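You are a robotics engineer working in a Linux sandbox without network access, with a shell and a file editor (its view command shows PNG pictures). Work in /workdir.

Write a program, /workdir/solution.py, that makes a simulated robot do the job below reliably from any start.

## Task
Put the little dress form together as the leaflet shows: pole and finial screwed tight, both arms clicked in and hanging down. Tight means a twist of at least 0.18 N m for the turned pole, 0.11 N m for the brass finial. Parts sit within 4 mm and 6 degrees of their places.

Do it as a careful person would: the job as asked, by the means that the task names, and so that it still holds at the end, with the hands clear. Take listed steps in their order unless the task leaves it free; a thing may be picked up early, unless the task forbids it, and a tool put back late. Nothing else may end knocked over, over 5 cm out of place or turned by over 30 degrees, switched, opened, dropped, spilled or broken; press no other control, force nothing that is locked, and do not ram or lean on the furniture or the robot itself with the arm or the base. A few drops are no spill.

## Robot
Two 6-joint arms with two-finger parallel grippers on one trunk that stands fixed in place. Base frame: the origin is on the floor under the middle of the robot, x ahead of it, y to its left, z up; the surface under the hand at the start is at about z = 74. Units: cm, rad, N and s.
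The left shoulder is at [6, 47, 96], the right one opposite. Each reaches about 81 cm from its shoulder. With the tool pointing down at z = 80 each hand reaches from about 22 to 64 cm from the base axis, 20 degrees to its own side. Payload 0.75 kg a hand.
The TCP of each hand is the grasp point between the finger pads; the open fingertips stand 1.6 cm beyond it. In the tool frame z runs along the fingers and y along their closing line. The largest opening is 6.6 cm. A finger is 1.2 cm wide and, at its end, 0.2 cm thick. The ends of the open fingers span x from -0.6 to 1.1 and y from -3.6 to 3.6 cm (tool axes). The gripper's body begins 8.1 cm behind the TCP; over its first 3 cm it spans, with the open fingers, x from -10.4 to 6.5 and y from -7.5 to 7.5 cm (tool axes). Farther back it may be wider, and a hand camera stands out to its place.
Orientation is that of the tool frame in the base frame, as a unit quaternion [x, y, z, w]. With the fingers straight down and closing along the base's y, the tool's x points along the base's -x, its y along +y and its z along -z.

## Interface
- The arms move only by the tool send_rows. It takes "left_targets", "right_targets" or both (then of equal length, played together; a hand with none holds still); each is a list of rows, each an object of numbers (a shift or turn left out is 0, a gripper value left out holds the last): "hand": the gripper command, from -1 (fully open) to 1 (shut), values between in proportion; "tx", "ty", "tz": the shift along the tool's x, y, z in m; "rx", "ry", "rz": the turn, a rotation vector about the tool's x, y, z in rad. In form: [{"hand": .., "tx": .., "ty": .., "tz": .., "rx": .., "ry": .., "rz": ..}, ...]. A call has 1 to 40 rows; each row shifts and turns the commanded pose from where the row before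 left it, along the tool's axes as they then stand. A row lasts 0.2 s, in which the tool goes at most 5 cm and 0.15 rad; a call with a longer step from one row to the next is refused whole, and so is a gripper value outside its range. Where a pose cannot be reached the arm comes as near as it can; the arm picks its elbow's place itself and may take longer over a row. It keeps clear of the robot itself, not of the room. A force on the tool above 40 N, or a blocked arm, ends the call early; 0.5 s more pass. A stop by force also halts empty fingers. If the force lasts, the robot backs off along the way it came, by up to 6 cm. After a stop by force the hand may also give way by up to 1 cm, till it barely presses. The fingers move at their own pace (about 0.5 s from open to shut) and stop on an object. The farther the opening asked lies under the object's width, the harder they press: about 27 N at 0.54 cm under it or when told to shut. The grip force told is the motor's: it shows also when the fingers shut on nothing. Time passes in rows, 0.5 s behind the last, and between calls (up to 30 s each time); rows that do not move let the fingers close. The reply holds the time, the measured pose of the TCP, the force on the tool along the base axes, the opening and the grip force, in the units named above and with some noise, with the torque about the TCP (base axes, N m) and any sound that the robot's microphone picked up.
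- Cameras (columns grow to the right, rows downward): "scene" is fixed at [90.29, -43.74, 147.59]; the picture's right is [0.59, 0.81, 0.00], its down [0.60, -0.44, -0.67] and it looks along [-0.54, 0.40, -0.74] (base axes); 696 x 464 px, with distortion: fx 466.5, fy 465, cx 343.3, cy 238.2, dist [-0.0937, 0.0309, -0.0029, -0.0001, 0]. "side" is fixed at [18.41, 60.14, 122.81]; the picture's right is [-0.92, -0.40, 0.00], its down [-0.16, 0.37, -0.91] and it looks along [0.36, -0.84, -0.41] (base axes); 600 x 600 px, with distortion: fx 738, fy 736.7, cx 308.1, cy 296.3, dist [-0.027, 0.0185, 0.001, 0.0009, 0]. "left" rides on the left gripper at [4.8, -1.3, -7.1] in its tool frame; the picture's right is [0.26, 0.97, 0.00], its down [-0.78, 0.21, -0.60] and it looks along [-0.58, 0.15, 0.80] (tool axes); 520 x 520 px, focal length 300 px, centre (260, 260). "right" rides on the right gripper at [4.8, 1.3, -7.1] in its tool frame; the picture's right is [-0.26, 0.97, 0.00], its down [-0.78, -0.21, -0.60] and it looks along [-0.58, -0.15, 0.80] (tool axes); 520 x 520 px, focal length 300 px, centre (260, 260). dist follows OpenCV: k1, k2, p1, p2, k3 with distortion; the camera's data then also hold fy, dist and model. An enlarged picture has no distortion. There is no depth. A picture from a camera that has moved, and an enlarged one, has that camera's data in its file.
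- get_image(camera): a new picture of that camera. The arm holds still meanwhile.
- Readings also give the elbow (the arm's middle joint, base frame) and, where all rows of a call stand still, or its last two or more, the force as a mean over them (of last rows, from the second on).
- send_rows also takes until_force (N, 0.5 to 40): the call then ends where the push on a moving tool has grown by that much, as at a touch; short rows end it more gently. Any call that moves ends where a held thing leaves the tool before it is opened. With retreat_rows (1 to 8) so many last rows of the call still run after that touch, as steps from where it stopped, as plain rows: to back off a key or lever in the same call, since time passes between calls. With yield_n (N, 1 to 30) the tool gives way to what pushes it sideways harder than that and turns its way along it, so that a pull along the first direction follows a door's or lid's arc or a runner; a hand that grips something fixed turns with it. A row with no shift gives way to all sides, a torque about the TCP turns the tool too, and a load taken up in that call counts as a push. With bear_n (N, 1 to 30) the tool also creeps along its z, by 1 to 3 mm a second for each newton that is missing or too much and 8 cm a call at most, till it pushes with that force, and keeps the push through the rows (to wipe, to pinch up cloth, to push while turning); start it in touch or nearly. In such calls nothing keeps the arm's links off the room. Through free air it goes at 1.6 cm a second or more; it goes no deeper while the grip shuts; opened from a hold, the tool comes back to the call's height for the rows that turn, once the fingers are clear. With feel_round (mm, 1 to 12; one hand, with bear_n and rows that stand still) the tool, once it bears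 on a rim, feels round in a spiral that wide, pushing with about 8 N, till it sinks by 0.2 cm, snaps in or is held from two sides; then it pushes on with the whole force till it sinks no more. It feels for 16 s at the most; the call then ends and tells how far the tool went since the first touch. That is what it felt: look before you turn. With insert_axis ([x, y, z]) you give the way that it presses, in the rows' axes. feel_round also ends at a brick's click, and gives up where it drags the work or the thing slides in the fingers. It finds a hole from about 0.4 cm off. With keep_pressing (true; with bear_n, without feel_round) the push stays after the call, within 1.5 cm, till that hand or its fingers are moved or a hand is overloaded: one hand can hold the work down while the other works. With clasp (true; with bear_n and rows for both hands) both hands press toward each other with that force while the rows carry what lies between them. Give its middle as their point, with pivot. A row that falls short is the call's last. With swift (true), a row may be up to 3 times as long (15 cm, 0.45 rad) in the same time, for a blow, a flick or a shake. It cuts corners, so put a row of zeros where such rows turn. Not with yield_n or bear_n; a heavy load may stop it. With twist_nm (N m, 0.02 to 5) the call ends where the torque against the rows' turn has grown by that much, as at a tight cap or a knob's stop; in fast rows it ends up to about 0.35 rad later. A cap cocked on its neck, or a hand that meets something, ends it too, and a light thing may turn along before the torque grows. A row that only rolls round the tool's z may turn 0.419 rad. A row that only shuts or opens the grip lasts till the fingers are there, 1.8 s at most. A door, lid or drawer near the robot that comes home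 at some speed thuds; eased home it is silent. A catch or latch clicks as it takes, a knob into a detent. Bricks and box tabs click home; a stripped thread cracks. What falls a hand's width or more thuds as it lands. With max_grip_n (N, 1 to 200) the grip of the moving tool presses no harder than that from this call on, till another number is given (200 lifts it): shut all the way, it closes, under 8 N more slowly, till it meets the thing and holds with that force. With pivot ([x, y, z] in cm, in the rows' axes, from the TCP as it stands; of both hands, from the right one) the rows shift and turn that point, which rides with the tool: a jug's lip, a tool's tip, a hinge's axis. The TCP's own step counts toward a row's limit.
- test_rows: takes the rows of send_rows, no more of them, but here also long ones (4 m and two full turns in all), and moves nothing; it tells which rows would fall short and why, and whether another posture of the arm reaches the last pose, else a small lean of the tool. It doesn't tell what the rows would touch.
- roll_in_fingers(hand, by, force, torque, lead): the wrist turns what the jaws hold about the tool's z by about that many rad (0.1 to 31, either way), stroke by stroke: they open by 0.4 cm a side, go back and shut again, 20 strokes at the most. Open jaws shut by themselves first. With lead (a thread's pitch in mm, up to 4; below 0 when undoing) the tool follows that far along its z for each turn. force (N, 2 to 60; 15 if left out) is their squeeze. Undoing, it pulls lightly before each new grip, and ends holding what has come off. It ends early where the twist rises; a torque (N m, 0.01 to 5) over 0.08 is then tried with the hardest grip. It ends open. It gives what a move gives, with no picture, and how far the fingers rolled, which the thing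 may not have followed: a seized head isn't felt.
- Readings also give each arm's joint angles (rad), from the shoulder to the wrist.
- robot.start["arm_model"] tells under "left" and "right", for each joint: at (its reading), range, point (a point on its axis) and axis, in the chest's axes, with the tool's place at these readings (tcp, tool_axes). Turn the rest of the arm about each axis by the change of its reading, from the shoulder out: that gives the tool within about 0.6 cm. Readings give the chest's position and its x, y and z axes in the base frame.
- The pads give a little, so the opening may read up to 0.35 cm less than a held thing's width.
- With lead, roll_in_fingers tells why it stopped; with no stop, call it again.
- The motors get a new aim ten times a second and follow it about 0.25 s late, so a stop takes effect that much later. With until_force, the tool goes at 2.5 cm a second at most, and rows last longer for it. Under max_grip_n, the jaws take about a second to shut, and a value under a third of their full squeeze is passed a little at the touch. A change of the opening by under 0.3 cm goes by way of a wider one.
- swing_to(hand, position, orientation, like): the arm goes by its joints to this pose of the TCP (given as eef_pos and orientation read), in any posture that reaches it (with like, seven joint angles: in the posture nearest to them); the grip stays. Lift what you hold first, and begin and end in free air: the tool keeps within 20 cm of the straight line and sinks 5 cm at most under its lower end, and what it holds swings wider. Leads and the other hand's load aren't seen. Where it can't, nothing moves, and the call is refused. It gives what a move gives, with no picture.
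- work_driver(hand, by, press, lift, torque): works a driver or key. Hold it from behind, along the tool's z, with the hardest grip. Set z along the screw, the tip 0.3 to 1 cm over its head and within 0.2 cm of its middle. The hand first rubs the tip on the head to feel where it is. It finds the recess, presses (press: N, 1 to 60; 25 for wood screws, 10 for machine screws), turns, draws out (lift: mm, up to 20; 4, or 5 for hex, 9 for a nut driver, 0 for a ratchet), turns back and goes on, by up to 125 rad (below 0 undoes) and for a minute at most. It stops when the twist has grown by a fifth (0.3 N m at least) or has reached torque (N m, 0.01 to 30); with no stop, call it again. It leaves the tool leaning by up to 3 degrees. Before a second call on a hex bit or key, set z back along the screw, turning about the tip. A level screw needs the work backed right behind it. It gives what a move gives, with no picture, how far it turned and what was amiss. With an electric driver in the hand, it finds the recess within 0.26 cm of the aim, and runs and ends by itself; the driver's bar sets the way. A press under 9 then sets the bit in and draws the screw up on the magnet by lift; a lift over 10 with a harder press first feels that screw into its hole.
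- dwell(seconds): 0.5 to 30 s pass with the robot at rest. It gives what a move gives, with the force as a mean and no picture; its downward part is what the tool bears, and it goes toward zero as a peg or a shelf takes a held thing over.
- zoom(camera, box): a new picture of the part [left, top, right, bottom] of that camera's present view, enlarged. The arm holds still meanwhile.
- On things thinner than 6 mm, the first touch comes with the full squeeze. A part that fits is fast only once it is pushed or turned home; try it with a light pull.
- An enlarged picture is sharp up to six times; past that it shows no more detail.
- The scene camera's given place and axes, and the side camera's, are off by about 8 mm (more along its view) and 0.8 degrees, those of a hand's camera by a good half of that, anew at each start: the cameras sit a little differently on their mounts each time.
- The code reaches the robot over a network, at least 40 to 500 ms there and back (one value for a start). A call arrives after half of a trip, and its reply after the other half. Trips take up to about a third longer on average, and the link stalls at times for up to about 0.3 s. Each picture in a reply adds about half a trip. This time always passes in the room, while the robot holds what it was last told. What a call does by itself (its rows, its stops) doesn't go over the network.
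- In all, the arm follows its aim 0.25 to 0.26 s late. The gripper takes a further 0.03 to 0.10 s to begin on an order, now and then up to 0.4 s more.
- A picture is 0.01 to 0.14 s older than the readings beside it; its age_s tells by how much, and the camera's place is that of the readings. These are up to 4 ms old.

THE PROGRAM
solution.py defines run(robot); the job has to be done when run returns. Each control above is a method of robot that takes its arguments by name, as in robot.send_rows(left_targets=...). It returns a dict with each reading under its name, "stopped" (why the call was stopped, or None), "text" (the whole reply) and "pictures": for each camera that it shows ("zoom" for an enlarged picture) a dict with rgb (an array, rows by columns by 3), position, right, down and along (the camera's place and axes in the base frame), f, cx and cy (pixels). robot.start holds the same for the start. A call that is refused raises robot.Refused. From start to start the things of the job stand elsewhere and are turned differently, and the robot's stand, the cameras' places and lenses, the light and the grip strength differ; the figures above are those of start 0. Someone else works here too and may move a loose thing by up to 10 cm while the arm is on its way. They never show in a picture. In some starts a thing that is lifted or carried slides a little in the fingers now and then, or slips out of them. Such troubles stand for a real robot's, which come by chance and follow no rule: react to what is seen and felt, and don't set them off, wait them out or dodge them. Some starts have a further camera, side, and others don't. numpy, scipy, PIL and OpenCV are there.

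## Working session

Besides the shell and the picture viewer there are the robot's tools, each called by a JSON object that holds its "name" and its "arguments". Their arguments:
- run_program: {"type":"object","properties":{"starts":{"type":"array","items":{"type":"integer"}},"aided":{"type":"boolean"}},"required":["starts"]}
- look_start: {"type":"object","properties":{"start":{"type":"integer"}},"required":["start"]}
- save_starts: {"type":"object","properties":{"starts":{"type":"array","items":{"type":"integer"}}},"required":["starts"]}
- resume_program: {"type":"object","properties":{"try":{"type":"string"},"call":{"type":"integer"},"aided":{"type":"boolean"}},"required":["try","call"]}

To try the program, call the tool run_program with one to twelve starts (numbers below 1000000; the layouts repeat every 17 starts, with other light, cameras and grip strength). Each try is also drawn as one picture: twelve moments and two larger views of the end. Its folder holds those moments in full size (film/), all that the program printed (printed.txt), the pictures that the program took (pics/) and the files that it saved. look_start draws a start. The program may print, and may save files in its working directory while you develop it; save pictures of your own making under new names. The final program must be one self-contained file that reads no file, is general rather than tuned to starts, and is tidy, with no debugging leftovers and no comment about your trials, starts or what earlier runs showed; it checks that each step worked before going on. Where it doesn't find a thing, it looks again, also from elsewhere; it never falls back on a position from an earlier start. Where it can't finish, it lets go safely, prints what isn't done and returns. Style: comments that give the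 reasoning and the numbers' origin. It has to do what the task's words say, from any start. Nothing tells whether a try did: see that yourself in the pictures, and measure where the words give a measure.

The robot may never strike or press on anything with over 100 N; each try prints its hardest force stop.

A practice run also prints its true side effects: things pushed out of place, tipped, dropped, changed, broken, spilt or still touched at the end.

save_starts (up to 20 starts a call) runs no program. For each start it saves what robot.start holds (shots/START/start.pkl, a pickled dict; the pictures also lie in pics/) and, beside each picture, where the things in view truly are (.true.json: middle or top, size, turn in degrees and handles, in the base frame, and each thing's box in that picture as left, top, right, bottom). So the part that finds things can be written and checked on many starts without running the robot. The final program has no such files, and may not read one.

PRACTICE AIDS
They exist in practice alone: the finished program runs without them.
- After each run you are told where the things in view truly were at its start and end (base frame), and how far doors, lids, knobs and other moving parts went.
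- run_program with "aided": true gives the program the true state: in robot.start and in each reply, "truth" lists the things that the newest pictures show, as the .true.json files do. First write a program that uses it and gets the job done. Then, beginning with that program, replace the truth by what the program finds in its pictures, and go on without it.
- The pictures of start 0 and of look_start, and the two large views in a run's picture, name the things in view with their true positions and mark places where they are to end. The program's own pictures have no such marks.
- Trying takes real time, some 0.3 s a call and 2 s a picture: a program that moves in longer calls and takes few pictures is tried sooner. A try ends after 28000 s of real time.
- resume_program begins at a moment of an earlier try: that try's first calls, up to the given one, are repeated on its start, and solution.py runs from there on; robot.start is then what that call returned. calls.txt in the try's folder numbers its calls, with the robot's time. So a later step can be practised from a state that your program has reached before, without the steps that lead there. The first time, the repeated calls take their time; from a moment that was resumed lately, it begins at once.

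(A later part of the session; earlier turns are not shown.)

```bash
cd /workdir; cat src/60_room.py src/70_sight.py
```

```text
# ---------------------------------------------------------------------------------------------
# The room: parts, what the arms have to keep clear of, and ways through it
# ---------------------------------------------------------------------------------------------
def skin_points(solids, gap=0.7):
    """Points all over the solids, about gap apart."""
    points = []
    for solid in solids:
        rows = np.arange(len(solid.z))
        for k in np.interp(np.linspace(0, solid.run[-1], int(solid.run[-1] / gap) + 2), solid.run, rows):
            count = max(1, int(2 * np.pi * np.interp(k, rows, solid.radius[:, 0]) / gap + 0.99))
            ring = solid.surface(np.full(count, k), np.arange(count) * 2 * np.pi / count)[0]
            points.append(carry(solid.pose, ring))
    return np.concatenate(points)


def hull_of(points):
    """A coarse convex solid round the points: their extremes in 26 directions."""
    directions = np.array([d for d in itertools.product((-1, 0, 1), repeat=3) if any(d)])
    return Block(points[np.unique((points @ directions.T).argmax(0))])


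def to_segments(points, a, b):
    """Distances (n, k) of k points from n segments."""
    along = b - a
    t = np.clip(((points - a[:, None]) * along[:, None]).sum(2) / (along * along).sum(1)[:, None], 0, 1)
    return np.linalg.norm(points - a[:, None] - t[..., None] * along[:, None], axis=2)


class Part(Body):
    def __init__(self, belief, name, solids, heavy=False):
        super().__init__(belief, None, np.eye(4), np.zeros(6))
        self.name, self.solids, self.heavy, self.known, self.upset = name, solids, heavy, False, False
        self.points = skin_points(solids)
        self.hull = hull_of(self.points)
        self.middle = (self.points.min(0) + self.points.max(0)) / 2
        self.size = np.linalg.norm(self.points - self.middle, axis=1).max()
        self.girth = np.median(np.ptp(self.points, axis=0)) / 2

    @property
    def centre(self):
        return carry(self.pose, self.middle)

    @property
    def corners(self):
        return carry(self.pose, self.hull.corners)

    @property
    def stuffed(self):
        return self.solids[0].colour == "linen"

    def rests(self):
        """The poses in which the part is laid out, about the table's origin, without their twins."""
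        if self.solids is ARM:
            # It lies with its peg level; the thick end lifts its axis by 0.022.
            rest = frame(UP * 0.99, about(1, np.pi / 2 - 0.022) @ about(2, np.pi / 2))
            rest = shifted(rest, -carry(rest @ ARM[0].pose, ARM[0].middle) * [1, 1, 0])
            return [frame(R=about(2, yaw)) @ rest for yaw in np.arange(45) * 8 * DEG]
        return [frame(R=about(2, yaw)) for yaw in np.arange(9 if self.stuffed else 1) * 20 * DEG]

    def falls(self):
        """The same for a part that has fallen: a flat one upside down, a long one on its side, the
        torso on its front or back. The top sinks by the angle at which two rims touch the table."""
        ways = {"turned pole": [(4, 90)], "brass finial": [(-12, 90)], "linen torso": [(-1, 90), (5, -90)],
                "pin dish": [(90, 0)], "neck cap": [(90, 0)]}
        for sunk, spin in ways.get(self.name, ()):
            fall = frame(R=about(1, (90 + sunk) * DEG) @ about(2, spin * DEG))
            fall = shifted(fall, -np.r_[carry(fall, self.solids[0].middle)[:2], carry(fall, self.points)[:, 2].min()])
            yield [frame(R=about(2, yaw)) @ fall for yaw in np.arange(1 if sunk == 90 else 45) * 8 * DEG]

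    def wrong_way_up(self, pose):
        return pose[2, 0] > np.sin(28 * DEG) if self.solids is ARM else pose[2, 2] < -0.7

    def place(self, pose):
        """Take it to lie on the table where a search has found it."""
        sinking, tilting = (0.02, 0.015) if self.solids is ARM else (0.02, 0.001) if abs(pose[2, 2]) > 0.9 else (0.3, 0.04)
        self.put(None, pose, [0.8, 0.8, sinking, tilting, tilting, 0.06])
        self.known = True

    def lose(self):
        self.put(None, self.pose, np.zeros(6))
        self.known, self.upset = False, True

    def spun(self, pose, angle):
        """The pose after a turn about the part's length."""
        return pose @ self.solids[0].pose @ frame(R=about(2, angle)) @ inverse(self.solids[0].pose)

    def twins(self, pose):
        """Poses that look much like this one: a stuffed part after half a turn about its length.
        Once it has been handled or lost, a padded arm may lie on any side that keeps its peg off
        the table, and a flat part upside down."""
        if self.solids is ARM and self.upset:
            return [twin for twin in (self.spun(pose, k * np.pi / 3) for k in range(6)) if twin[2, 0] > -0.4]
        if self.solids in (DISH, CAP) and self.upset:
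            return [pose, pose @ frame(2 * self.middle, about(0, np.pi))]
        return [pose, self.spun(pose, np.pi)] if self.stuffed else [pose]

    def lay_against(self, normal):
        """A padded arm lies and is gripped as if it had six sides, with an edge in line with its
        peg. Turn it so that the nearest side lies against the face that has this normal."""
        if self.solids is ARM:
            self.local = self.spun(self.local, heading(normal @ self.pose[:3, :3]) % (np.pi / 3) - np.pi / 6)

    def loosen_spin(self, sd):
        twist = twist_between(self.local, self.spun(self.local, 0.01)) * 100 * sd * self.stuffed
        self.belief.covariance[np.ix_(self.slot, self.slot)] += np.outer(twist, twist)

    def tipped(self, tools, ends):
        """Whether these tool poses tip a heavy part so far that it would swivel in the fingers."""
        up = ends[0, 2, :3]
        limit = max(12 * DEG, angle_between(up, ends[1, 2, :3]) + 12 * DEG)
        return self.heavy and (tools[:, 2, :3] @ up).min() < np.cos(limit)

    def unsettle(self):
        """Allow for all the ways in which it can have moved: between the pads, on the table, or
        within the play of the stud that it sits on, and with all that is under it."""
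        if isinstance(self.parent, Linkage):
            self.belief.loosen(self.slot, [0.7, 0.03, 0.7, 0.01, 0.2, 0.02])
        elif self.parent is None:
            self.belief.loosen(self.slot, [0.4, 0.4, 0, 0, 0, 0.08])
        else:
            self.belief.loosen(self.slot, [0.03, 0.03, 0.1, 0.1 if self.solids is ARM else 0.008, 0.008, 0.06])
            self.parent.unsettle()
        if self.solids is not ARM or not isinstance(self.parent, Part):
            self.loosen_spin(0.25)

    @property
    def root(self):
        return self.parent.root if isinstance(self.parent, Part) else self

    def rides_on(self, other):
        node = self
        while isinstance(node, Body) and node is not other:
            node = node.parent
        return node is other


class Room:
    """Knows where things are, and plans the arms' ways between them."""
    LINK = 3.8  # radius of the arms' links
    CELL = 0.5  # of the table's map

    def __init__(self, hands, parts):
        self.hands, self.parts = hands, parts
        self.cells = grid(*BENCH, self.CELL)
        self.bare, self.clutter = np.zeros(len(self.cells), bool), np.zeros((0, 3))
        self.reaches = np.array([[52.0, 0]])  # (x, y) as far out as the table is known to be open

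    @property
    def floor(self):
        """Travel stays above the cotton reels, and above the tall parts' height while one is not found."""
        return TABLE_Z + (3 if all(p.root.known for p in self.parts if p.solids in (POLE, TORSO)) else 22)

    def leaflet_x(self, y):
        """The leaflet stands behind all parts, askew by a few degrees at the most."""
        return (self.reaches[:, 0] - 0.15 * np.abs(np.asarray(y)[..., None] - self.reaches[:, 1])).max(-1)

    def as_image(self, cells):
        return cells.reshape(-1, int(np.ptp(BENCH[:, 1]) / self.CELL)).astype(np.uint8)

    def pixels(self, points):
        return (points[..., 1::-1] - BENCH[0, ::-1]) / self.CELL

    def covered(self, parts, margin=0.0):
        """The table's map, marked where these parts stand."""
        image = self.as_image(np.zeros(len(self.cells)))
        for part in parts:
            cv2.fillConvexPoly(image, cv2.convexHull(np.rint(self.pixels(part.corners)).astype(np.int32)), 1)
        return cv2.distanceTransform(1 - image, cv2.DIST_L2, 5) * self.CELL <= margin

    def map_table(self, searches):
        """Find the bare table, what stands on it besides the parts, and the leaflet's foot line."""
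        shown, plain = np.zeros((2, len(self.cells)))
        for search in searches:
            search.refresh()
            seen = search.view.shows(self.cells, search.robot_screens() + self.part_screens([]))
            shown += seen
            plain += seen & pick(search.plain, search.view.project(self.cells))
        # Tall things hide what lies behind them, so a third of the views is enough.
        under_parts = self.covered(self.parts, 1.6)
        bare = cv2.morphologyEx(self.as_image(plain > shown / 3) | under_parts, cv2.MORPH_OPEN, np.ones((5, 5)))
        bare = cv2.morphologyEx(bare, cv2.MORPH_CLOSE, np.ones((3, 3)))
        islands = cv2.connectedComponents(bare, connectivity=4)[1]
        self.bare = np.isin(islands, islands[under_parts & (bare > 0)])
        outline = cv2.fillConvexPoly(0 * bare, cv2.convexHull(cv2.findNonZero(self.bare.astype(np.uint8))), 1)
        things = (cv2.erode(outline, np.ones((7, 7))) > 0) & ~self.bare & (self.as_image(shown > 0) > 0)
        things[1::2] = things[:, 1::2] = False
        # Bobbins and reels are all taken to be as high as the reels, 4.4 cm.
        self.clutter = np.vstack([self.cells[things.ravel()] + UP * z for z in (1.5, 4.4)])
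        centres = np.array([p.centre for p in self.parts])
        column, row = np.rint(self.pixels(centres)).astype(int).T
        beyond = np.pad(self.bare[row.max():, column.min():column.max()], ((0, 1), (0, 0)))
        foot_line = centres[:, 0].max() + np.median(beyond.argmin(0)) * self.CELL
        self.reaches = np.array([(max(p.corners[:, 0].max() + 1, foot_line), p.centre[1]) for p in self.parts])

    def space(self, points, but):
        """How far points over the table are from its rim and from all that stands on it."""
        free = self.bare & ~self.covered([p for p in self.parts if p.known and p not in but])
        distance = cv2.distanceTransform(np.pad(free, 1).astype(np.uint8), cv2.DIST_L2, 5) * self.CELL
        return pick(distance, self.pixels(points) + 1)

    def other(self, hand):
        return next(h for h in self.hands if h is not hand)

    def part_screens(self, but):
        return [(p.pose, p.solids) for p in self.parts if p.known and p not in but]

    def screens(self, camera, but=()):
        """All that can hide something from the camera, as (pose, solids) pairs."""
        screens = self.part_screens(but) + [(np.eye(4), [PLATE])]
        for hand in self.hands:
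            if hand in but:
                continue
            palm, *fingers = hand.solids()
            screens += fingers
            if hand.camera is not camera:
                _, elbow, wrist, _ = chain(hand.shoulder, hand.joints + hand.linkage.errors[:6])
                screens += [palm] + [(frame(a, turn_between(UP, unit(b - a))), [LINK_BLOCK])
                                     for a, b in ((wrist, elbow), (elbow, hand.shoulder))]
        return screens

    def furniture(self, points):
        """Distance from the robot's own plate and from the leaflet, which leans back."""
        x, y, z = np.moveaxis(points, -1, 0)
        plate = np.maximum(x - PLATE_X, z - PLATE_Z)
        leaflet = np.maximum(0.9 * (self.leaflet_x(y) + 0.45 * (z - TABLE_Z) - x), z - TABLE_Z - 27)
        return np.minimum(plate, leaflet)

    def obstacles(self, hand, but):
        """Points with radii: the parts, the clutter and the other arm."""
        points = [self.clutter] + [carry(p.pose, p.points) for p in self.parts
                                   if p.known and p not in but and not p.rides_on(hand.linkage)]
        radii = [np.zeros(sum(map(len, points)))]
        other = self.other(hand)
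        if other not in but:
            _, elbow, wrist, _ = chain(other.shoulder, other.joints + other.linkage.errors[:6])
            links = np.vstack([np.linspace(other.shoulder, elbow, 12), np.linspace(elbow, wrist, 12)])
            shell = np.vstack([carry(pose, s.shell) for pose, solids in other.solids() for s in solids])
            points += [links, shell]
            radii += [np.full(len(links), self.LINK + 1), np.full(len(shell), 0.5)]
        return np.vstack(points), np.concatenate(radii)

    def clearance(self, *arguments, **options):
        return self.clearances(*arguments, **options).min(0)

    def clearances(self, hand, postures, gap=None, load=None, but=(), floor=TABLE_Z, enough=5.0):
        """For each posture, how far the arm stays above the floor and, up to `enough`, from all else.
        `load` is a list of (part, its pose in the tool); what the hand holds now, if left out."""
        postures = np.atleast_2d(postures)
        tools = hand.linkage.tool(postures)
        _, elbows, wrists, _ = chain(hand.shoulder, postures + hand.linkage.errors[:6])
        if load is None:
            load = [(p, inverse(hand.pose) @ p.pose) for p in self.parts if p.rides_on(hand.linkage)]
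        pieces = [(pose, s) for pose, solids in hand.solids(np.eye(4), gap) for s in solids]
        pieces += [(pose, part.hull) for part, pose in load]
        corners = np.vstack([carry(pose, s.corners) for pose, s in pieces])
        corners = np.einsum("nij,kj->nki", tools[:, :3, :3], corners) + tools[:, None, :3, 3]
        links = np.linspace(elbows, wrists, 4).swapaxes(0, 1)
        height = np.minimum(corners[..., 2].min(1), links[..., 2].min(1) - self.LINK) - floor
        clear = np.minimum(self.furniture(corners).min(1), self.furniture(links).min(1) - self.LINK).clip(max=enough)
        points, radii = self.obstacles(hand, [*but, *(part for part, _ in load)])
        if len(points):
            clear = np.minimum(clear, (to_segments(points, elbows, wrists) - radii).min(1) - self.LINK)
            local = np.einsum("nki,nij->nkj", points - tools[:, None, :3, 3], tools[:, :3, :3])
            for pose, solid in pieces:
                box_of = carry(pose, solid.corners)
                pad = enough + radii[:, None]
                i, k = np.nonzero(((local > box_of.min(0) - pad) & (local < box_of.max(0) + pad)).all(2))
                np.minimum.at(clear, i, solid.distance(carry(inverse(pose), local[i, k])) - radii[k])
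        return np.array([height, clear])

    def raised(self, hand, q, height):
        """A posture with the tool higher up, drawn in and tipped outward as far as that takes."""
        pose = hand.linkage.tool(q)
        outward = level(heading(pose[:3, 3] - hand.shoulder))
        for inward, tip in [(0, 0), (0.3, 0.015), (0.6, 0.03), (0.9, 0.045)]:
            twist = height * np.r_[UP - inward * outward, tip * np.cross(outward, UP)]
< truncated lines 277-352 >
...------------------------------------------------------------------------------
# Sight: aiming a camera, and feeding what it shows to the belief
# ---------------------------------------------------------------------------------------------
FOUND_PRIOR = np.diag([0.25, 0.25, 0.1, 0.015, 0.015, 0.1]) ** 2  # of a guess from a search


class Sight:
    def __init__(self, robot, belief, room):
        self.robot, self.belief, self.room, self.newest = robot, belief, room, None
        self.fixed = [Camera(belief, None, camera_pose(picture), [0.8] * 3 + [0.012] * 3, name, robot)
                      for name, picture in robot.start["pictures"].items() if name not in SHOULDER]

    def snap(self, camera, points=None, border=0.0):
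        """A new picture, enlarged to the points and `border` cm round them if they are given."""
        lens, name, box_ = camera.preview(), camera.name, None
        if points is not None:
            pixel = np.clip(lens.project(points), 0, lens.size)
            border = border * lens.focal / np.linalg.norm(np.mean(points, 0) - lens.eye)
            # Enlarged pictures keep the camera's proportions, and are sharp up to six times.
            part = max(((np.ptp(pixel, axis=0) + 2 * border) / lens.size).max(), 1 / 6)
            if part < 0.85:
                half = lens.size * part / 2
                middle = np.clip((pixel.min(0) + pixel.max(0)) / 2, half, lens.size - half)
                box_ = [int(round(v)) for v in np.r_[middle - half, middle + half]]
        if box_ is None:
            picture = self.robot.get_image(camera=name)["pictures"][name]
        else:
            picture = self.robot.zoom(camera=name, box=box_)["pictures"]["zoom"]
        for hand in self.room.hands:
            if hand.camera is camera:
                hand.locate(camera_pose(picture) @ inverse(hand.mount), hand.joints, 0.01)
        view = self.newest = View(picture)
        view.camera, view.pose = camera, camera.pose
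        view.joints = None if camera.parent is None else camera.parent.joints
        return view

    def relative(self, part, node):
        """How the part's pose, seen from a camera or another node, depends on the state."""
        point = part.pose[:3, 3]
        return part.sensitivity(point) - node.sensitivity(point)

    def doubt(self, part, node, point=None):
        """The largest standard deviation of where a point of the part is, seen from node."""
        point = part.centre if point is None else point
        spread = self.belief.spread(part.sensitivity(point) - node.sensitivity(point))
        return np.sqrt(np.linalg.eigvalsh(spread[:3, :3])[-1])

    def fit(self, view, part):
        return Fit(view, part.solids, part.pose, self.belief.spread(self.relative(part, view.camera)),
                   self.room.screens(view.camera, [part]))

    def best_spin(self, view, part):
        """A fit finds a stuffed part's turn about its length only from within 0.1 rad or so.
        Where that is less certain, this tries one after the other for the most edges matched."""
        prior = self.belief.spread(self.relative(part, view.camera))
        spin = np.r_[0, 0, 0, (part.pose @ part.solids[0].pose)[:3, 2]]
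        sd = np.sqrt(spin @ prior @ spin)
        if not part.stuffed or sd < 0.12:
            return 0.0
        prior = prior - np.outer(prior @ spin, prior @ spin) / (sd ** 2 + 0.08 ** 2)
        screens, steps = self.room.screens(view.camera, [part]), min(int(2.8 * sd / 0.2), 15)

        def merit(angle):
            pose = part.spun(part.pose, angle)
            if angle and carry(pose, part.points)[:, 2].min() < TABLE_Z - 0.4:
                return -np.inf
            fit = Fit(view, part.solids, pose, prior, screens)
            return fit.count * (fit.support - 0.55) - 1.5 * (angle / sd) ** 2

        return max(np.arange(-steps, steps + 1) * 0.2, key=merit)

    def take_in(self, view, part, fit):
        """A whole fit may be off by 0.2 mm and 4 mrad, and its size tells the distance to 0.4 %."""
        along = np.r_[(part.pose[:3, 3] - view.eye) * 0.004, 0, 0, 0]
        slop = np.diag([0.02] * 3 + [0.004] * 3) ** 2 + np.outer(along, along)
        fade = np.linalg.inv(np.eye(6) + fit.information @ slop)
        self.belief.update(self.relative(part, view.camera), fade @ fit.information, fade @ fit.evidence)
        view.pose = view.camera.pose

    def measure(self, view, part):
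        """True if the part shows where it is believed to be, False if not, None if it is hidden."""
        middle = view.project(part.centre)
        reach = part.size * view.focal / np.linalg.norm(part.centre - view.eye)
        if (middle < -reach).any() or (middle > view.size + reach).any() or \
                (part.centre - view.eye) @ view.pose[:3, 2] < 2:
            return None
        view.pose, before = view.camera.pose, part.local
        part.local = part.spun(before, self.best_spin(view, part))
        fit = self.fit(view, part)
        verdict, doubt = bool(fit.support >= 0.62 and fit.surprise <= 35), self.doubt(part, view.camera)
        # A scrap of it tells nothing, unless it matches well where it was sure to be.
        if fit.count < (20 if fit.share > 0.25 else 60):
            verdict = (verdict and fit.count >= 25 and fit.support >= 0.7 and doubt < 0.3) or None
        # Where the search was wide, a partial match may well be something else.
        if verdict and doubt > 0.3 * part.girth and (fit.share < 0.7 or fit.support < 0.75):
            verdict = None
        if verdict:
            self.take_in(view, part, fit)
        else:
            part.local = before
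        return verdict

    def measure_all(self, view, first=()):
        """Fit every known part. Large, hard and well-known ones go first and steady the others.
        If most of those then fail, the first match was a false one and is taken back."""
        parts = sorted((p for p in self.room.parts if p.known),
                       key=lambda p: self.doubt(p, view.camera) / p.girth * (1 + 2 * p.stuffed) - 0.02 * (p in first))
        saved, loose = self.belief.save(), {p: self.doubt(p, view.camera) > 0.4 for p in parts}
        for _ in range(3):
            seen = {part: self.measure(view, part) for part in parts}
            shown = [part for part in parts if seen[part]]
            if not shown or not loose[shown[0]] or list(seen.values()).count(False) <= len(shown):
                return seen | {p: self.measure(view, p) for p in first if shown and p.known and seen[p] is None}
            self.belief.restore(saved)
            parts.append(parts.pop(parts.index(shown[0])))
        return dict.fromkeys(parts)

    def look(self, camera, *parts, points=None):
        """Take a picture of these parts, or of these points on them, and tell which showed.
        Those that are not quite in their places are sought round about."""
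        if points is None:
            points = np.vstack([p.corners for p in parts])
        view = self.snap(camera, points, 0.6 + 2.5 * max(self.doubt(p, camera) for p in parts))
        before, roots = self.belief.save(), [p.root for p in parts]
        seen = self.measure_all(view, parts)
        astray = [p for p in seen if seen[p] is False and p.root in roots]
        if astray:
            after = self.belief.save()
            self.belief.restore(before)
            for part in astray:
                if not any(p is not part and p.rides_on(part) for p in astray):
                    part.unsettle()
            again = self.measure_all(view, parts)
            if sum(map(bool, again.values())) > sum(map(bool, seen.values())):
                seen = again
            else:
                self.belief.restore(after)
        return [seen.get(part) for part in parts]

    def scan(self, camera, points=None):
        """Take a wide view, measure the known parts in it and make it ready for searching."""
        view = self.snap(camera, points, 2)
        seen = self.measure_all(view)
        search = Search(view, self.room.screens(camera, self.room.parts))
        search.seen = seen
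        return search

    def judge(self, part, pose, searches):
        """(weight of evidence, mean edge support, mean colour match, fitted pose) over the views."""
        rows, riders = [], [p for p in self.room.parts if p is not part and p.rides_on(part)]
        screens = self.room.part_screens([part, *riders]) + [(pose @ inverse(part.pose) @ p.pose, p.solids) for p in riders]
        for search in searches:
            hiding = search.robot_screens() + screens
            if search.view.shows(carry(pose, part.hull.corners), hiding).mean() > 0.3:
                fit = Fit(search.view, part.solids, pose, FOUND_PRIOR, hiding)
                if fit.share > 0.4 and fit.count >= 15:
                    rows.append([fit.share, fit.edges.px_per_cm, fit.support, search.colour_match(part.solids, fit.pose, hiding),
                                 *fit.twist * [1, 1, 0, 0, 0, 1]])
        if not rows:
            return 0, 0, 0, pose
        rows = np.array(rows)
        support, tint, *twist = np.average(rows[:, 2:], 0, rows[:, 0] * np.minimum(rows[:, 1], 16))
        return rows[:, 0].sum(), support, tint, nudged(pose, np.array(twist))

    def find(self, part, searches, evidence=1.6, sweep=True):
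        """Search the views for a loose part. What one of them suggests must hold up in all."""
        others = [p for p in self.room.parts if p.known and not p.rides_on(part)]
        candidates = [(1, part.pose)] if part.known else []
        ways = [part.rests(), *(part.falls() if part.upset else ())]
        for search in searches:
            search.refresh()
        for search in searches[:6 * sweep]:
            for guess in itertools.chain(*(search.guesses(part.solids, rests, [p.corners for p in others])
                                           for rests in ways)):
                _, support, tint, pose = self.judge(part, guess, [search])
                # It does not lie within another part, though one that has fallen may be propped on it.
                depths = (p.hull.distance(carry(inverse(p.pose) @ pose, part.points)) for p in others)
                if support > 0.55 and tint > 0.3 and all(np.quantile(d, 0.08 * part.upset) > -0.3 for d in depths):
                    candidates.append((support, pose))
        verdicts = self.rank(part, distinct(candidates, 5), searches, evidence)
        if not verdicts:
            return False
        _, support, tint, pose = verdicts[0]
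        if support < (0.62 if part.stuffed else 0.76) or support + 0.6 * tint < 1.0:
            return False
        part.place(pose)
        return True

    def rank(self, part, poses, searches, evidence):
        """The best verdict on these poses and their twins, as a list of one or none. Twins are
        made anew from each round's best fits, so that all start from the same outline. A part is
        less likely to lie the wrong way up."""
        for keep in (3, 2, 1):
            twins = distinct([(-i, twin) for i, pose in enumerate(poses) for twin in part.twins(pose)], 30, 0.3)
            verdicts = [v for v in (self.judge(part, pose, searches) for pose in twins) if v[0] >= evidence]
            verdicts = sorted(verdicts, key=lambda v: 0.06 * part.wrong_way_up(v[3]) - v[1] - 0.6 * v[2])[:keep]
            poses = [v[3] for v in verdicts]
        return verdicts

    def lies_otherwise(self, part):
        """Whether the newest picture clearly shows a loose part as a twin of how it is believed to
        lie. If so, the belief is put right."""
        if len(part.twins(part.pose)) == 1 or part.heavy:
            return False
        searches = [Search(self.newest, self.room.screens(self.newest.camera, self.room.parts))]
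        _, believed_support, believed_tint, _ = self.judge(part, part.pose, searches)
        for _, support, tint, pose in self.rank(part, [part.pose], searches, 0.4):
            if support > 0.76 and support + 0.6 * tint > believed_support + 0.6 * believed_tint + 0.1 and \
                    np.linalg.norm(twist_between(part.pose, pose)[3:]) > 0.5:
                part.place(pose)
                return True
        return False

    def viewpoints(self, hand, target, distances, rolls=(0,)):
        """(posture, direction from target to camera, distance) that put target a little above
        the picture's middle, where the fingers are not."""
        mount = hand.camera.local
        ray = mount[:3, :3] @ unit([0, -0.22, 1])
        across = unit(np.array([0, 1, 0]) - ray * ray[1])
        in_tool = np.c_[np.cross(across, ray), across, ray]
        outward = heading(target - hand.shoulder)
        for azimuth, elevation, distance, roll in itertools.product(
                outward + np.arange(-120, 121, 20) * DEG, np.arange(12, 90, 12) * DEG, distances, rolls):
            axes = tool_axes(azimuth, np.pi / 2 - elevation, roll)
            R = axes @ in_tool.T
            for q in hand.postures(frame(target - distance * axes[:, 2] - R @ mount[:3, 3], R)):
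                yield q, -axes[:, 2], distance

    def aim(self, hand, points, distance, dislike, rolls=(0,), but=(), part=None):
        """Move to the least disliked viewpoint that shows most of the points. It is disliked the
        more, the less it shows of the edges of `part`."""
        points = np.atleast_2d(points)
        viewpoints = self.viewpoints(hand, points.mean(0), distance * np.array([1, 1.3, 1.7]), rolls)
        queue = sorted((dislike(direction) + 0.8 * np.log(far / distance) + 0.06 * np.abs(q - hand.joints).sum()
                        + 0.15 * abs(q[3]) + 0.3 * (q[4] < 0), False, tuple(q)) for q, direction, far in viewpoints)
        screens, ways_tried = self.room.screens(hand.camera, [hand, *but]), 0
        while queue and ways_tried < 4:
            cost, checked, q = heapq.heappop(queue)
            if checked:
                try:
                    way = self.room.plan(hand, np.array(q), OPEN)
                except Trouble:
                    ways_tried += 1
                    continue
                hand.travel(way, OPEN)
                return True
            view = hand.camera.preview(hand.linkage.tool(np.array(q)) @ hand.camera.local)
            if view.shows(points, screens).mean() >= 0.7 and \
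                    self.room.clearance(hand, q, OPEN, floor=self.room.floor - 0.5, enough=3.5)[0] >= 3:
                if part is not None:
                    hiding = self.room.screens(hand.camera, [hand, part])
                    cost += 6 * max(0.5 - Edges(view, part.solids, part.pose, hiding, 2).share, 0)
                heapq.heappush(queue, (cost, True, q))
        return False


def from_about(azimuth, elevation):
    """A dislike for viewpoints: their angle from this direction, as seen from the target."""
    wish = level(azimuth) * np.cos(elevation) + UP * np.sin(elevation)
    return lambda direction: 1.5 * angle_between(direction, wish)
```

```bash
cd /workdir; sed -n 272,351p src/60_room.py; cat src/35_search.py src/30_picture.py
```

```text
        """A posture with the tool higher up, drawn in and tipped outward as far as that takes."""
        pose = hand.linkage.tool(q)
        outward = level(heading(pose[:3, 3] - hand.shoulder))
        for inward, tip in [(0, 0), (0.3, 0.015), (0.6, 0.03), (0.9, 0.045)]:
            twist = height * np.r_[UP - inward * outward, tip * np.cross(outward, UP)]
            for higher in hand.postures(nudged(pose, twist)):
                if np.abs(higher - q).max() < 0.6 + 0.04 * height:
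                    return higher
        return None

    def plan(self, hand, goal, gap=None, margin=2.5):
        """Waypoints to goal. Near either end the way may be as tight as that end is."""
        start, floor = hand.joints, self.floor
        gap = max(hand.gap, gap or 0)
        ends = hand.linkage.tool(np.array([start, goal]))
        at_ends = self.clearances(hand, [start, goal], gap, floor=floor)

        def free(a, b):
            line = np.linspace(a, b, int(np.abs((b - a) * [60, 60, 45, 20, 20, 12]).sum() / 2.5) + 2)
            tools = hand.linkage.tool(line)
            away = (np.linalg.norm(tools[:, None, :3, 3] - ends[:, :3, 3], axis=2)
                    + 3 * np.linalg.norm(tools[:, None, :3, :3] - ends[:, :3, :3], axis=(2, 3)))
            needed = np.minimum(margin, (at_ends[:, None] - 0.3 + 0.15 * away).min(2))
            if a[4] * b[4] < 0:  # the swing through the straight wrist wants more room
                needed[:, np.abs(line[:, 4]) < hand.STRAIGHT] *= 2
            if roomy(line[1:]).min() < min(roomy(start), 0):
                return False
            if hand.held is not None:
                stalls = hand.held.solids is FOOT and b[1] < a[1] - 0.01 and strain(line).max() > hand.strength + 0.3
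                if stalls or hand.held.tipped(tools, ends):
                    return False
            return all((self.clearances(hand, line[i::4], gap, floor=floor, enough=needed.max()) >= needed[:, i::4]).all()
                       for i in range(min(4, len(line))))

        def free_back(a, b):
            return free(b, a)

        if free(start, goal):
            return [goal]
        outs, ins = [start], [goal]
        for height in (4, 9, 15, 22, 30):
            for ladder, joins in ((outs, free), (ins, free_back)):
                higher = self.raised(hand, ladder[0], height)
                if higher is not None and joins(ladder[-1], higher):
                    ladder.append(higher)
                    for i, j in itertools.product(range(len(outs)), range(len(ins))):
                        if (outs[i] is higher or ins[j] is higher) and free(outs[i], ins[j]):
                            return self.shortened(outs[:i + 1] + ins[j::-1], free)
        # Two trees of random postures grow toward each other.
        random, trees = np.random.default_rng(0), [[outs[:i + 1] for i in range(len(outs))],
                                                   [ins[:i + 1] for i in range(len(ins))]]
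        for attempt in range(150):
            q = np.clip((start + goal) / 2 + [0, -0.4, 0, 0, 0, 0] + random.normal(size=6) * 0.45,
                        JOINT_LOW + [0.1, 0.1, 0.5, 0.1, 0.1, 0.1], JOINT_HIGH - 0.1)
            q[4] = np.copysign(max(abs(q[4]), hand.STRAIGHT), q[4])
            joined = []
            for tree, joins in zip(trees, (free, free_back)):
                branch = min(tree, key=lambda b: np.abs(b[-1] - q).sum())
                step = branch[-1] + (q - branch[-1]) * 0.15
                if joins(branch[-1], q):
                    tree.append(branch + [q])
                    joined.append(branch)
                elif abs(step[4]) > hand.STRAIGHT and joins(branch[-1], step):
                    tree.append(branch + [step])
            if len(joined) == 2:
                return self.shortened(joined[0] + [q] + joined[1][::-1], free)
        raise Trouble(f"no free way for the {hand.side} arm")

    @staticmethod
    def shortened(way, free):
        short = [way[0]]
        for i in range(1, len(way) - 1):
            if not free(short[-1], way[i + 1]):
                short.append(way[i])
        return short[1:] + way[-1:]


LINK_BLOCK = box((-3, 3), (-3, 3), (-3, FOREARM + 3))
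PLATE_X, PLATE_Z = 19, 83.5  # the front and the top of the plate that the arms stand on
PLATE = box((-20, PLATE_X), (-60, 60), (TABLE_Z - 5, PLATE_Z))
# ---------------------------------------------------------------------------------------------
# Searching a picture for a part that may lie anywhere on the table
# ---------------------------------------------------------------------------------------------
BENCH = np.array([[20.0, -45.0], [74.0, 45.0]])  # corners of the area that either hand reaches
# Log ratios to the table's colour (brightness, red to blue, red to green), and their scatter.
COLOURS = {"brass": ((-0.85, 1.05, 0.24), (0.6, 0.45, 0.1)), "iron": ((-1.15, -0.03, 0), (0.35, 0.09, 0.06)),
           "wood": ((-1.05, 0.42, 0.24), (0.45, 0.22, 0.12)), "linen": ((-0.3, 0.16, 0.05), (0.5, 0.09, 0.05))}


def grid(low, high, step):
    """Points on the table between two corners, as rows of an array."""
    x, y = np.meshgrid(np.arange(low[0], high[0], step), np.arange(low[1], high[1], step), indexing="ij")
    return np.c_[x.ravel(), y.ravel(), np.full(x.size, TABLE_Z)]


def pick(image, pixel, *layer):
    """The image's values at these pixels; those of its rim for pixels outside."""
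    x, y = np.moveaxis(np.rint(pixel).astype(int), -1, 0)
    return image[(np.clip(y, 0, image.shape[0] - 1), np.clip(x, 0, image.shape[1] - 1), *layer)]


class Search:
    def __init__(self, view, screens):
        self.view, self.screens = view, [(inverse(view.pose) @ pose, solids) for pose, solids in screens]
        table = grid(BENCH[0] + 10, BENCH[1] - 15, 1)
        colours = pick(view.tone, view.project(table[view.shows(table)])) if view.shows(table).sum() > 50 \
            else view.tone[::8, ::8].reshape(-1, 3)
        # The table is the brighter half of what shows there.
        light = colours.sum(1)
        red, green, blue = np.moveaxis(2 * np.log(view.tone / np.median(colours[light >= np.median(light)], 0)), -1, 0)
        shade = np.dstack([(red + green + blue) / 3, red - blue, red - green])
        self.likeness = {name: np.exp(-0.5 * (((shade - mean) / sd) ** 2).sum(2)).astype(np.float16)
                         for name, (mean, sd) in COLOURS.items()}
        support = np.dstack(list(view.edge_maps()))
        # Print and wood grain have edges of all directions, which count for nothing.
        self.support = (support - 0.6 * np.sort(support, 2)[..., 2:3]).astype(np.float16)
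        gradient = np.sqrt(sum((g ** 2).sum(2) for g in view.slope))
        plain = (shade[..., 0] > -0.6) & (np.abs(shade[..., 1] - 0.03) < 0.14) & (gradient < 0.25 + 3 * view.grain)
        self.plain = cv2.erode(cv2.medianBlur(plain.astype(np.uint8), 3), np.ones((5, 5), np.uint8)) > 0

    def refresh(self):
        """Set the view's pose by what has been learnt about its camera since."""
        view, camera = self.view, self.view.camera
        view.pose = camera.pose if view.joints is None else camera.parent.tool(view.joints) @ camera.local

    def robot_screens(self):
        return [(self.view.pose @ pose, solids) for pose, solids in self.screens]

    def colour_match(self, solids, pose, screens):
        """How well the faces that the part turns to the camera have their colours. Small pieces of
        another colour count for more than their area, for they tell which way round it lies."""
        eye, total, weight = carry(inverse(pose), self.view.eye), 0.0, 1e-9
        for solid in solids:
            if solid.colour in COLOURS:
                points = solid.skin(eye, 60 if solid is solids[0] else 30)
                points = carry(pose, points[~hidden(points, eye, [(np.eye(4), solids)])])
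                scores = pick(self.likeness[solid.colour], self.view.project(points[self.view.shows(points, screens)]))
                total, weight = total + scores.sum(dtype=float), weight + len(scores)
        return total / weight

    def guesses(self, solids, rests, taken):
        """The best poses, by edges and colour, among the poses of rest shifted all over the table,
        leaving out where the `taken` convex things show. An outline serves for a tile of 18 cm."""
        view, found, body = self.view, [], solids[0]
        likeness = self.likeness[body.colour].astype(np.float32)
        for corners in taken:
            if ((corners - view.eye) @ view.pose[:3, 2]).min() > 1:
                cv2.fillConvexPoly(likeness, cv2.convexHull(np.rint(view.project(corners)).astype(np.int32)), 0)
        promising = cv2.blur(likeness, (7, 7)) > 0.25 + 0.1 * (body.colour == "linen")
        for corner in grid(*BENCH, 18):
            step = np.clip(2 * np.linalg.norm(corner + [9, 9, 0] - view.eye) / view.focal, 0.2, 0.4)
            spots = grid(corner, corner + 18, max(step, 0.05 * body.reach))
            core = spots + carry(rests[0] @ body.pose, body.middle)
            spots = spots[view.shows(core) & pick(promising, view.project(core))]
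            for rest in rests if len(spots) else ():
                pose, shifts = shifted(rest, spots.mean(0)), (spots - spots.mean(0))[:, None]
                skin = carry(pose, body.skin(carry(inverse(pose), view.eye), 40))
                tint = pick(likeness, view.project(skin + shifts)).mean(1) if len(skin) else np.zeros(1)
                if tint.max() < 0.35:
                    continue
                shifts, tint = shifts[tint >= 0.35], tint[tint >= 0.35]
                edges = Edges(view, solids[:1], pose, None, 7)
                directions = direction_of(edges.pixels(view, pose)[1])
                lines = pick(self.support, view.project(carry(pose, edges.points) + shifts), directions)
                score = lines[:, edges.kind != TAPE].mean(1, np.float32) + 0.4 * tint
                for _ in range(3):
                    best = score.argmax()
                    found.append((score[best], shifted(pose, shifts[best, 0])))
                    score[np.linalg.norm(shifts - shifts[best], axis=2)[:, 0] < 1.5] = 0
        return distinct(found, 5)


def distinct(scored, count, apart=1.5):
    """The best few of these (score, pose) pairs that lie so many cm apart; 15 degrees count as one."""
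    kept = []
    for _, pose in sorted(scored, key=lambda pair: -pair[0]):
        if len(kept) < count and all(np.abs(twist_between(pose, other) * [1, 1, 1, 4, 4, 4]).max() > apart
                                     for other in kept):
            kept.append(pose)
    return kept
# ---------------------------------------------------------------------------------------------
# Pictures: fitting a known shape to the edges in one picture
# ---------------------------------------------------------------------------------------------
def camera_pose(picture):
    u, _, vt = np.linalg.svd(np.c_[picture["right"], picture["down"], picture["along"]])
    return frame(picture["position"], u @ vt)


class View:
    """A picture without distortion and the best present guess at its camera's pose."""

    def __init__(self, picture):
        self.rgb = np.ascontiguousarray(picture["rgb"])
        self.pose = camera_pose(picture)
        self.focal = float(picture["f"])
        self.centre = np.array([picture["cx"], picture["cy"]]) - 0.5  # pixel centres count from 0
        if picture.get("dist") is not None:
            given, wanted = (np.array([[self.focal, 0, self.centre[0]], [0, fy, self.centre[1]], [0, 0, 1]])
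                             for fy in (picture["fy"], self.focal))
            self.rgb = cv2.undistort(self.rgb, given, np.array(picture["dist"], float), None, wanted)
        self.size = np.array(self.rgb.shape[1::-1])
        # The root evens out the grain between dark and bright areas.
        self.tone = np.sqrt(cv2.GaussianBlur(self.rgb.astype(np.float32), (0, 0), 0.7) + 4)
        self.slope = [cv2.Sobel(self.tone, cv2.CV_32F, i, 1 - i, scale=1 / 8) for i in (1, 0)]
        self.grain = max(float(np.median(np.linalg.norm(self.slope[0][::4, ::4], axis=2))), 0.04)

    @property
    def eye(self):
        return self.pose[:3, 3]

    def project(self, points):
        local = (np.asarray(points, float) - self.eye) @ self.pose[:3, :3]
        return local[..., :2] / np.maximum(local[..., 2:], 1e-3) * self.focal + self.centre

    def ray(self, pixel):
        return unit(self.pose[:3, :3] @ np.r_[(pixel - self.centre) / self.focal, 1])

    def on_plane(self, pixel, z):
        ray = self.ray(pixel)
        return self.eye + ray * (z - self.eye[2]) / min(ray[2], -1e-3)

    def shows(self, points, screens=()):
        pixel = self.project(points)
        seen = ((pixel > 3) & (pixel < self.size - 4)).all(1)
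        seen[seen] = ~hidden(points[seen], self.eye, screens)
        return seen

    def pixel_rates(self, points, origin):
        """How the points' pixels move with a twist about origin: shape (n, 2, 6)."""
        R = self.pose[:3, :3]
        local = (points - self.eye) @ R
        by_shift = (R.T[:2] - (local[:, :2] / local[:, 2:])[..., None] * R[:, 2]) \
            * (self.focal / local[:, 2])[:, None, None]
        return np.concatenate([by_shift, np.cross((points - origin)[:, None], by_shift)], 2)

    def edge_maps(self, scale=1.0, window=np.s_[:, :]):
        """For each of eight directions of the normal, how clearly an edge runs near each pixel."""
        gx, gy = (g[window] for g in self.slope)
        xx, xy, yy = (gx * gx).sum(2), (gx * gy).sum(2), (gy * gy).sum(2)
        for c, s, _ in map(level, np.arange(8) * np.pi / 8):
            across = c * c * xx + 2 * c * s * xy + s * s * yy
            power = np.maximum(across - 3 * (xx + yy - across), 0)
            support = cv2.dilate((power / (power + (4 * self.grain) ** 2)).astype(np.float32), np.ones((3, 3)))
            support = cv2.resize(support, None, fx=scale, fy=scale, interpolation=cv2.INTER_AREA)
            yield cv2.GaussianBlur(support, (0, 0), 0.8)

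    def edge_strength(self, pixel, normal, kind, reach, tape_px):
        """Strength of an edge (or of a dark line) in half-pixel steps along each normal."""
        steps = np.arange(-reach, reach + 0.1, 0.5)
        tangent = normal[:, ::-1] * [-1, 1]

        def sample(image, rows=slice(None), offset=0.0):
            line = pixel[rows, None] + normal[rows, None] * (steps + offset)[:, None]
            return sum(cv2.remap(image, (line + d * tangent[rows, None]).astype(np.float32), None,
                                 cv2.INTER_LINEAR, borderMode=cv2.BORDER_REPLICATE) for d in (-1.5, 0, 1.5)) / 3

        gx, gy = sample(self.slope[0]), sample(self.slope[1])
        across, along = (((gx * d[:, :1, None] + gy * d[:, 1:, None]) ** 2).sum(2) for d in (normal, tangent))
        strength = np.sqrt(np.maximum(across - 3 * along, 0))
        tape = kind == TAPE
        if tape.any():
            one, middle, other = (sample(self.tone, tape, d).sum(2) for d in (-tape_px, 0, tape_px))
            strength[tape] = np.maximum(np.minimum(one, other) - middle, 0) / 4
        return steps, strength


class Edges:
    """The edges that a shape at `pose` would show in a view; without screens, also beyond its rim."""

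    def __init__(self, view, solids, pose, screens, spacing=5):
        distance = np.linalg.norm(pose[:3, 3] - view.eye)
        self.px_per_cm = view.focal / distance
        eye = carry(inverse(pose), view.eye)
        gap = max(spacing / self.px_per_cm, 0.08)
        found = [solid.edges(eye, gap) for solid in solids]
        points, tangent, kind = map(np.concatenate, zip(*found))
        stuffed = np.repeat([solid.colour == "linen" for solid in solids], [len(f[0]) for f in found])
        own = ~hidden(points, eye, [(np.eye(4), solids)])
        seen = own.copy()
        if screens is not None:
            seen[own] = view.shows(carry(pose, points[own]), screens)
        self.share = seen.sum() / max(own.sum(), 1)
        self.points, self.tangent, self.kind = points[seen], tangent[seen], kind[seen]
        # The shapes are good to about 0.12 mm, stuffed ones to 0.4 mm. Such an error runs on
        # along an edge for 1 and 2.5 cm, so the points there share it.
        self.blur = np.where(stuffed[seen], 0.04, 0.012) * view.focal / np.linalg.norm(self.points - eye, axis=1)
        self.shared_variance = self.blur ** 2 * np.maximum(np.where(stuffed[seen], 2.5, 1) / gap, 1)

    def pixels(self, view, pose):
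        pixel = view.project(carry(pose, self.points))
        tangent = unit(view.project(carry(pose, self.points + 0.01 * self.tangent)) - pixel)
        return pixel, tangent[:, ::-1] * [1, -1]

    def peaks(self, view, pose, reach):
        """Pixels, normals, and for each the offsets and weights of the edges found nearby."""
        pixel, normal = self.pixels(view, pose)
        steps, s = view.edge_strength(pixel, normal, self.kind, reach, max(2.0, 0.12 * self.px_per_cm))
        a, b, c = s[:, :-2], s[:, 1:-1], s[:, 2:]
        peak = (b > a) & (b >= c)
        offset = steps[1:-1] + peak * 0.25 * (a - c) / np.minimum(a - 2 * b + c, -1e-6)
        # Clear of the grain counts most; among clear edges the stronger one is preferred.
        weight = peak * b ** 4 / (b ** 4 + (2.2 * view.grain) ** 4) * (0.5 + 0.5 * b / (b + 0.5))
        return pixel, normal, offset, weight


def direction_of(normal):
    return np.rint(np.arctan2(normal[:, 1], normal[:, 0]) / np.pi * 8).astype(int) % 8


def nearest_edge(offset, weight, now, width):
    """Soft choice among the edges near each point: their mean offset and the trust in it."""
    pull = weight * np.exp(-0.5 * ((offset - now[:, None]) / width[:, None]) ** 2)
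    total = pull.sum(1)
    return (pull * offset).sum(1) / (total + 1e-9), total / (total + 0.15)


def best_shift(view, pixel, normal, kind, spread):
    """The shift in the picture, within the 2x2 covariance `spread`, that lays most edges."""
    reach = min(3.2 * np.sqrt(np.linalg.eigvalsh(spread)[-1]), 200)
    scale = min(1.0, 30 / reach)
    n = int(reach * scale) + 1
    low, high = np.floor(pixel.min(0) - reach - 4).astype(int), np.ceil(pixel.max(0) + reach + 4).astype(int)
    low, high = np.maximum(low, 0), np.minimum(high, view.size)
    direction = direction_of(normal)
    cells = np.rint((pixel - low + 0.5) * scale - 0.5).astype(int) + 2
    votes = np.zeros((2 * n + 1, 2 * n + 1))
    for d, support in enumerate(view.edge_maps(scale, np.s_[low[1]:high[1], low[0]:high[0]])):
        support = np.pad(support, n + 2)
        for x, y in cells[direction == d]:
            votes += support[y:y + 2 * n + 1, x:x + 2 * n + 1]
    shifts = np.stack(np.meshgrid(np.arange(-n, n + 1), np.arange(-n, n + 1)), -1) / scale
    unlikely = ((shifts @ np.linalg.inv(spread + np.eye(2))) * shifts).sum(-1)
    return shifts.reshape(-1, 2)[np.argmax(votes / len(kind) - 0.006 * unlikely)], 1 / scale


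class Fit:
    """A shape fitted to a view, starting from a guess whose twist has covariance `prior`."""
    PIXEL_SD = 1.0  # neighbouring edge points share their errors, so each counts for little

    def __init__(self, view, solids, guess, prior, screens):
        self.pose, self.support, self.share, self.count = guess, 0.0, 0.0, 0
        edges = Edges(view, solids, guess, screens)
        self.share = edges.share
        if len(edges.points) < 10:
            return
        stiffness = np.linalg.inv(prior + 1e-10 * np.eye(6))
        rates = view.pixel_rates(carry(guess, edges.points), guess[:3, 3])
        mean = rates.mean(0)
        spread = mean @ prior @ mean.T
        width = np.sqrt(np.einsum("nij,jk,nik->", rates, prior, rates) / len(rates))
        if width > 3:
            shift, cell = best_shift(view, *edges.pixels(view, guess), edges.kind, spread)
            gain = prior @ mean.T @ np.linalg.inv(spread + 0.25 * np.eye(2))
            self.pose = nudged(guess, gain @ shift)
            left = prior - gain @ mean @ prior
            width = max(1.5 * cell, np.sqrt(np.einsum("nij,jk,nik->", rates, left, rates) / len(rates)))
        widths = np.geomspace(np.clip(width, 1.5, 9), 0.8, 4 if width < 3 else 7)
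        for step, width in enumerate(widths):
            if step in (0, 3) and np.abs(self.pose - guess).max() > 0.03:
                edges = Edges(view, solids, self.pose, screens)
                if len(edges.points) < 10:
                    return
            wide = np.hypot(width, edges.blur)
            pixel, normal, offset, weight = edges.peaks(view, self.pose, np.ceil(2.5 * wide.max() + 1))
            rates = view.pixel_rates(carry(self.pose, edges.points), self.pose[:3, 3])
            J = np.einsum("ni,nij->nj", normal, rates)
            so_far, move = twist_between(guess, self.pose), np.zeros(6)
            for _ in range(3):
                target, trust = nearest_edge(offset, weight, J @ move, wide)
                weighted = J.T * trust / (max(width, self.PIXEL_SD) ** 2 + edges.shared_variance)
                self.information = weighted @ J
                self.evidence = weighted @ (target + J @ so_far)
                move = np.linalg.solve(self.information + stiffness, self.evidence) - so_far
            self.pose = nudged(self.pose, move)
        self.twist = so_far + move
        self.surprise = self.twist @ stiffness @ self.twist
        self.edges, self.share, self.count = edges, edges.share, len(trust)
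        self.support = float(nearest_edge(offset, weight, J @ move, np.hypot(0.85, edges.blur))[1].mean() / 0.85)
```

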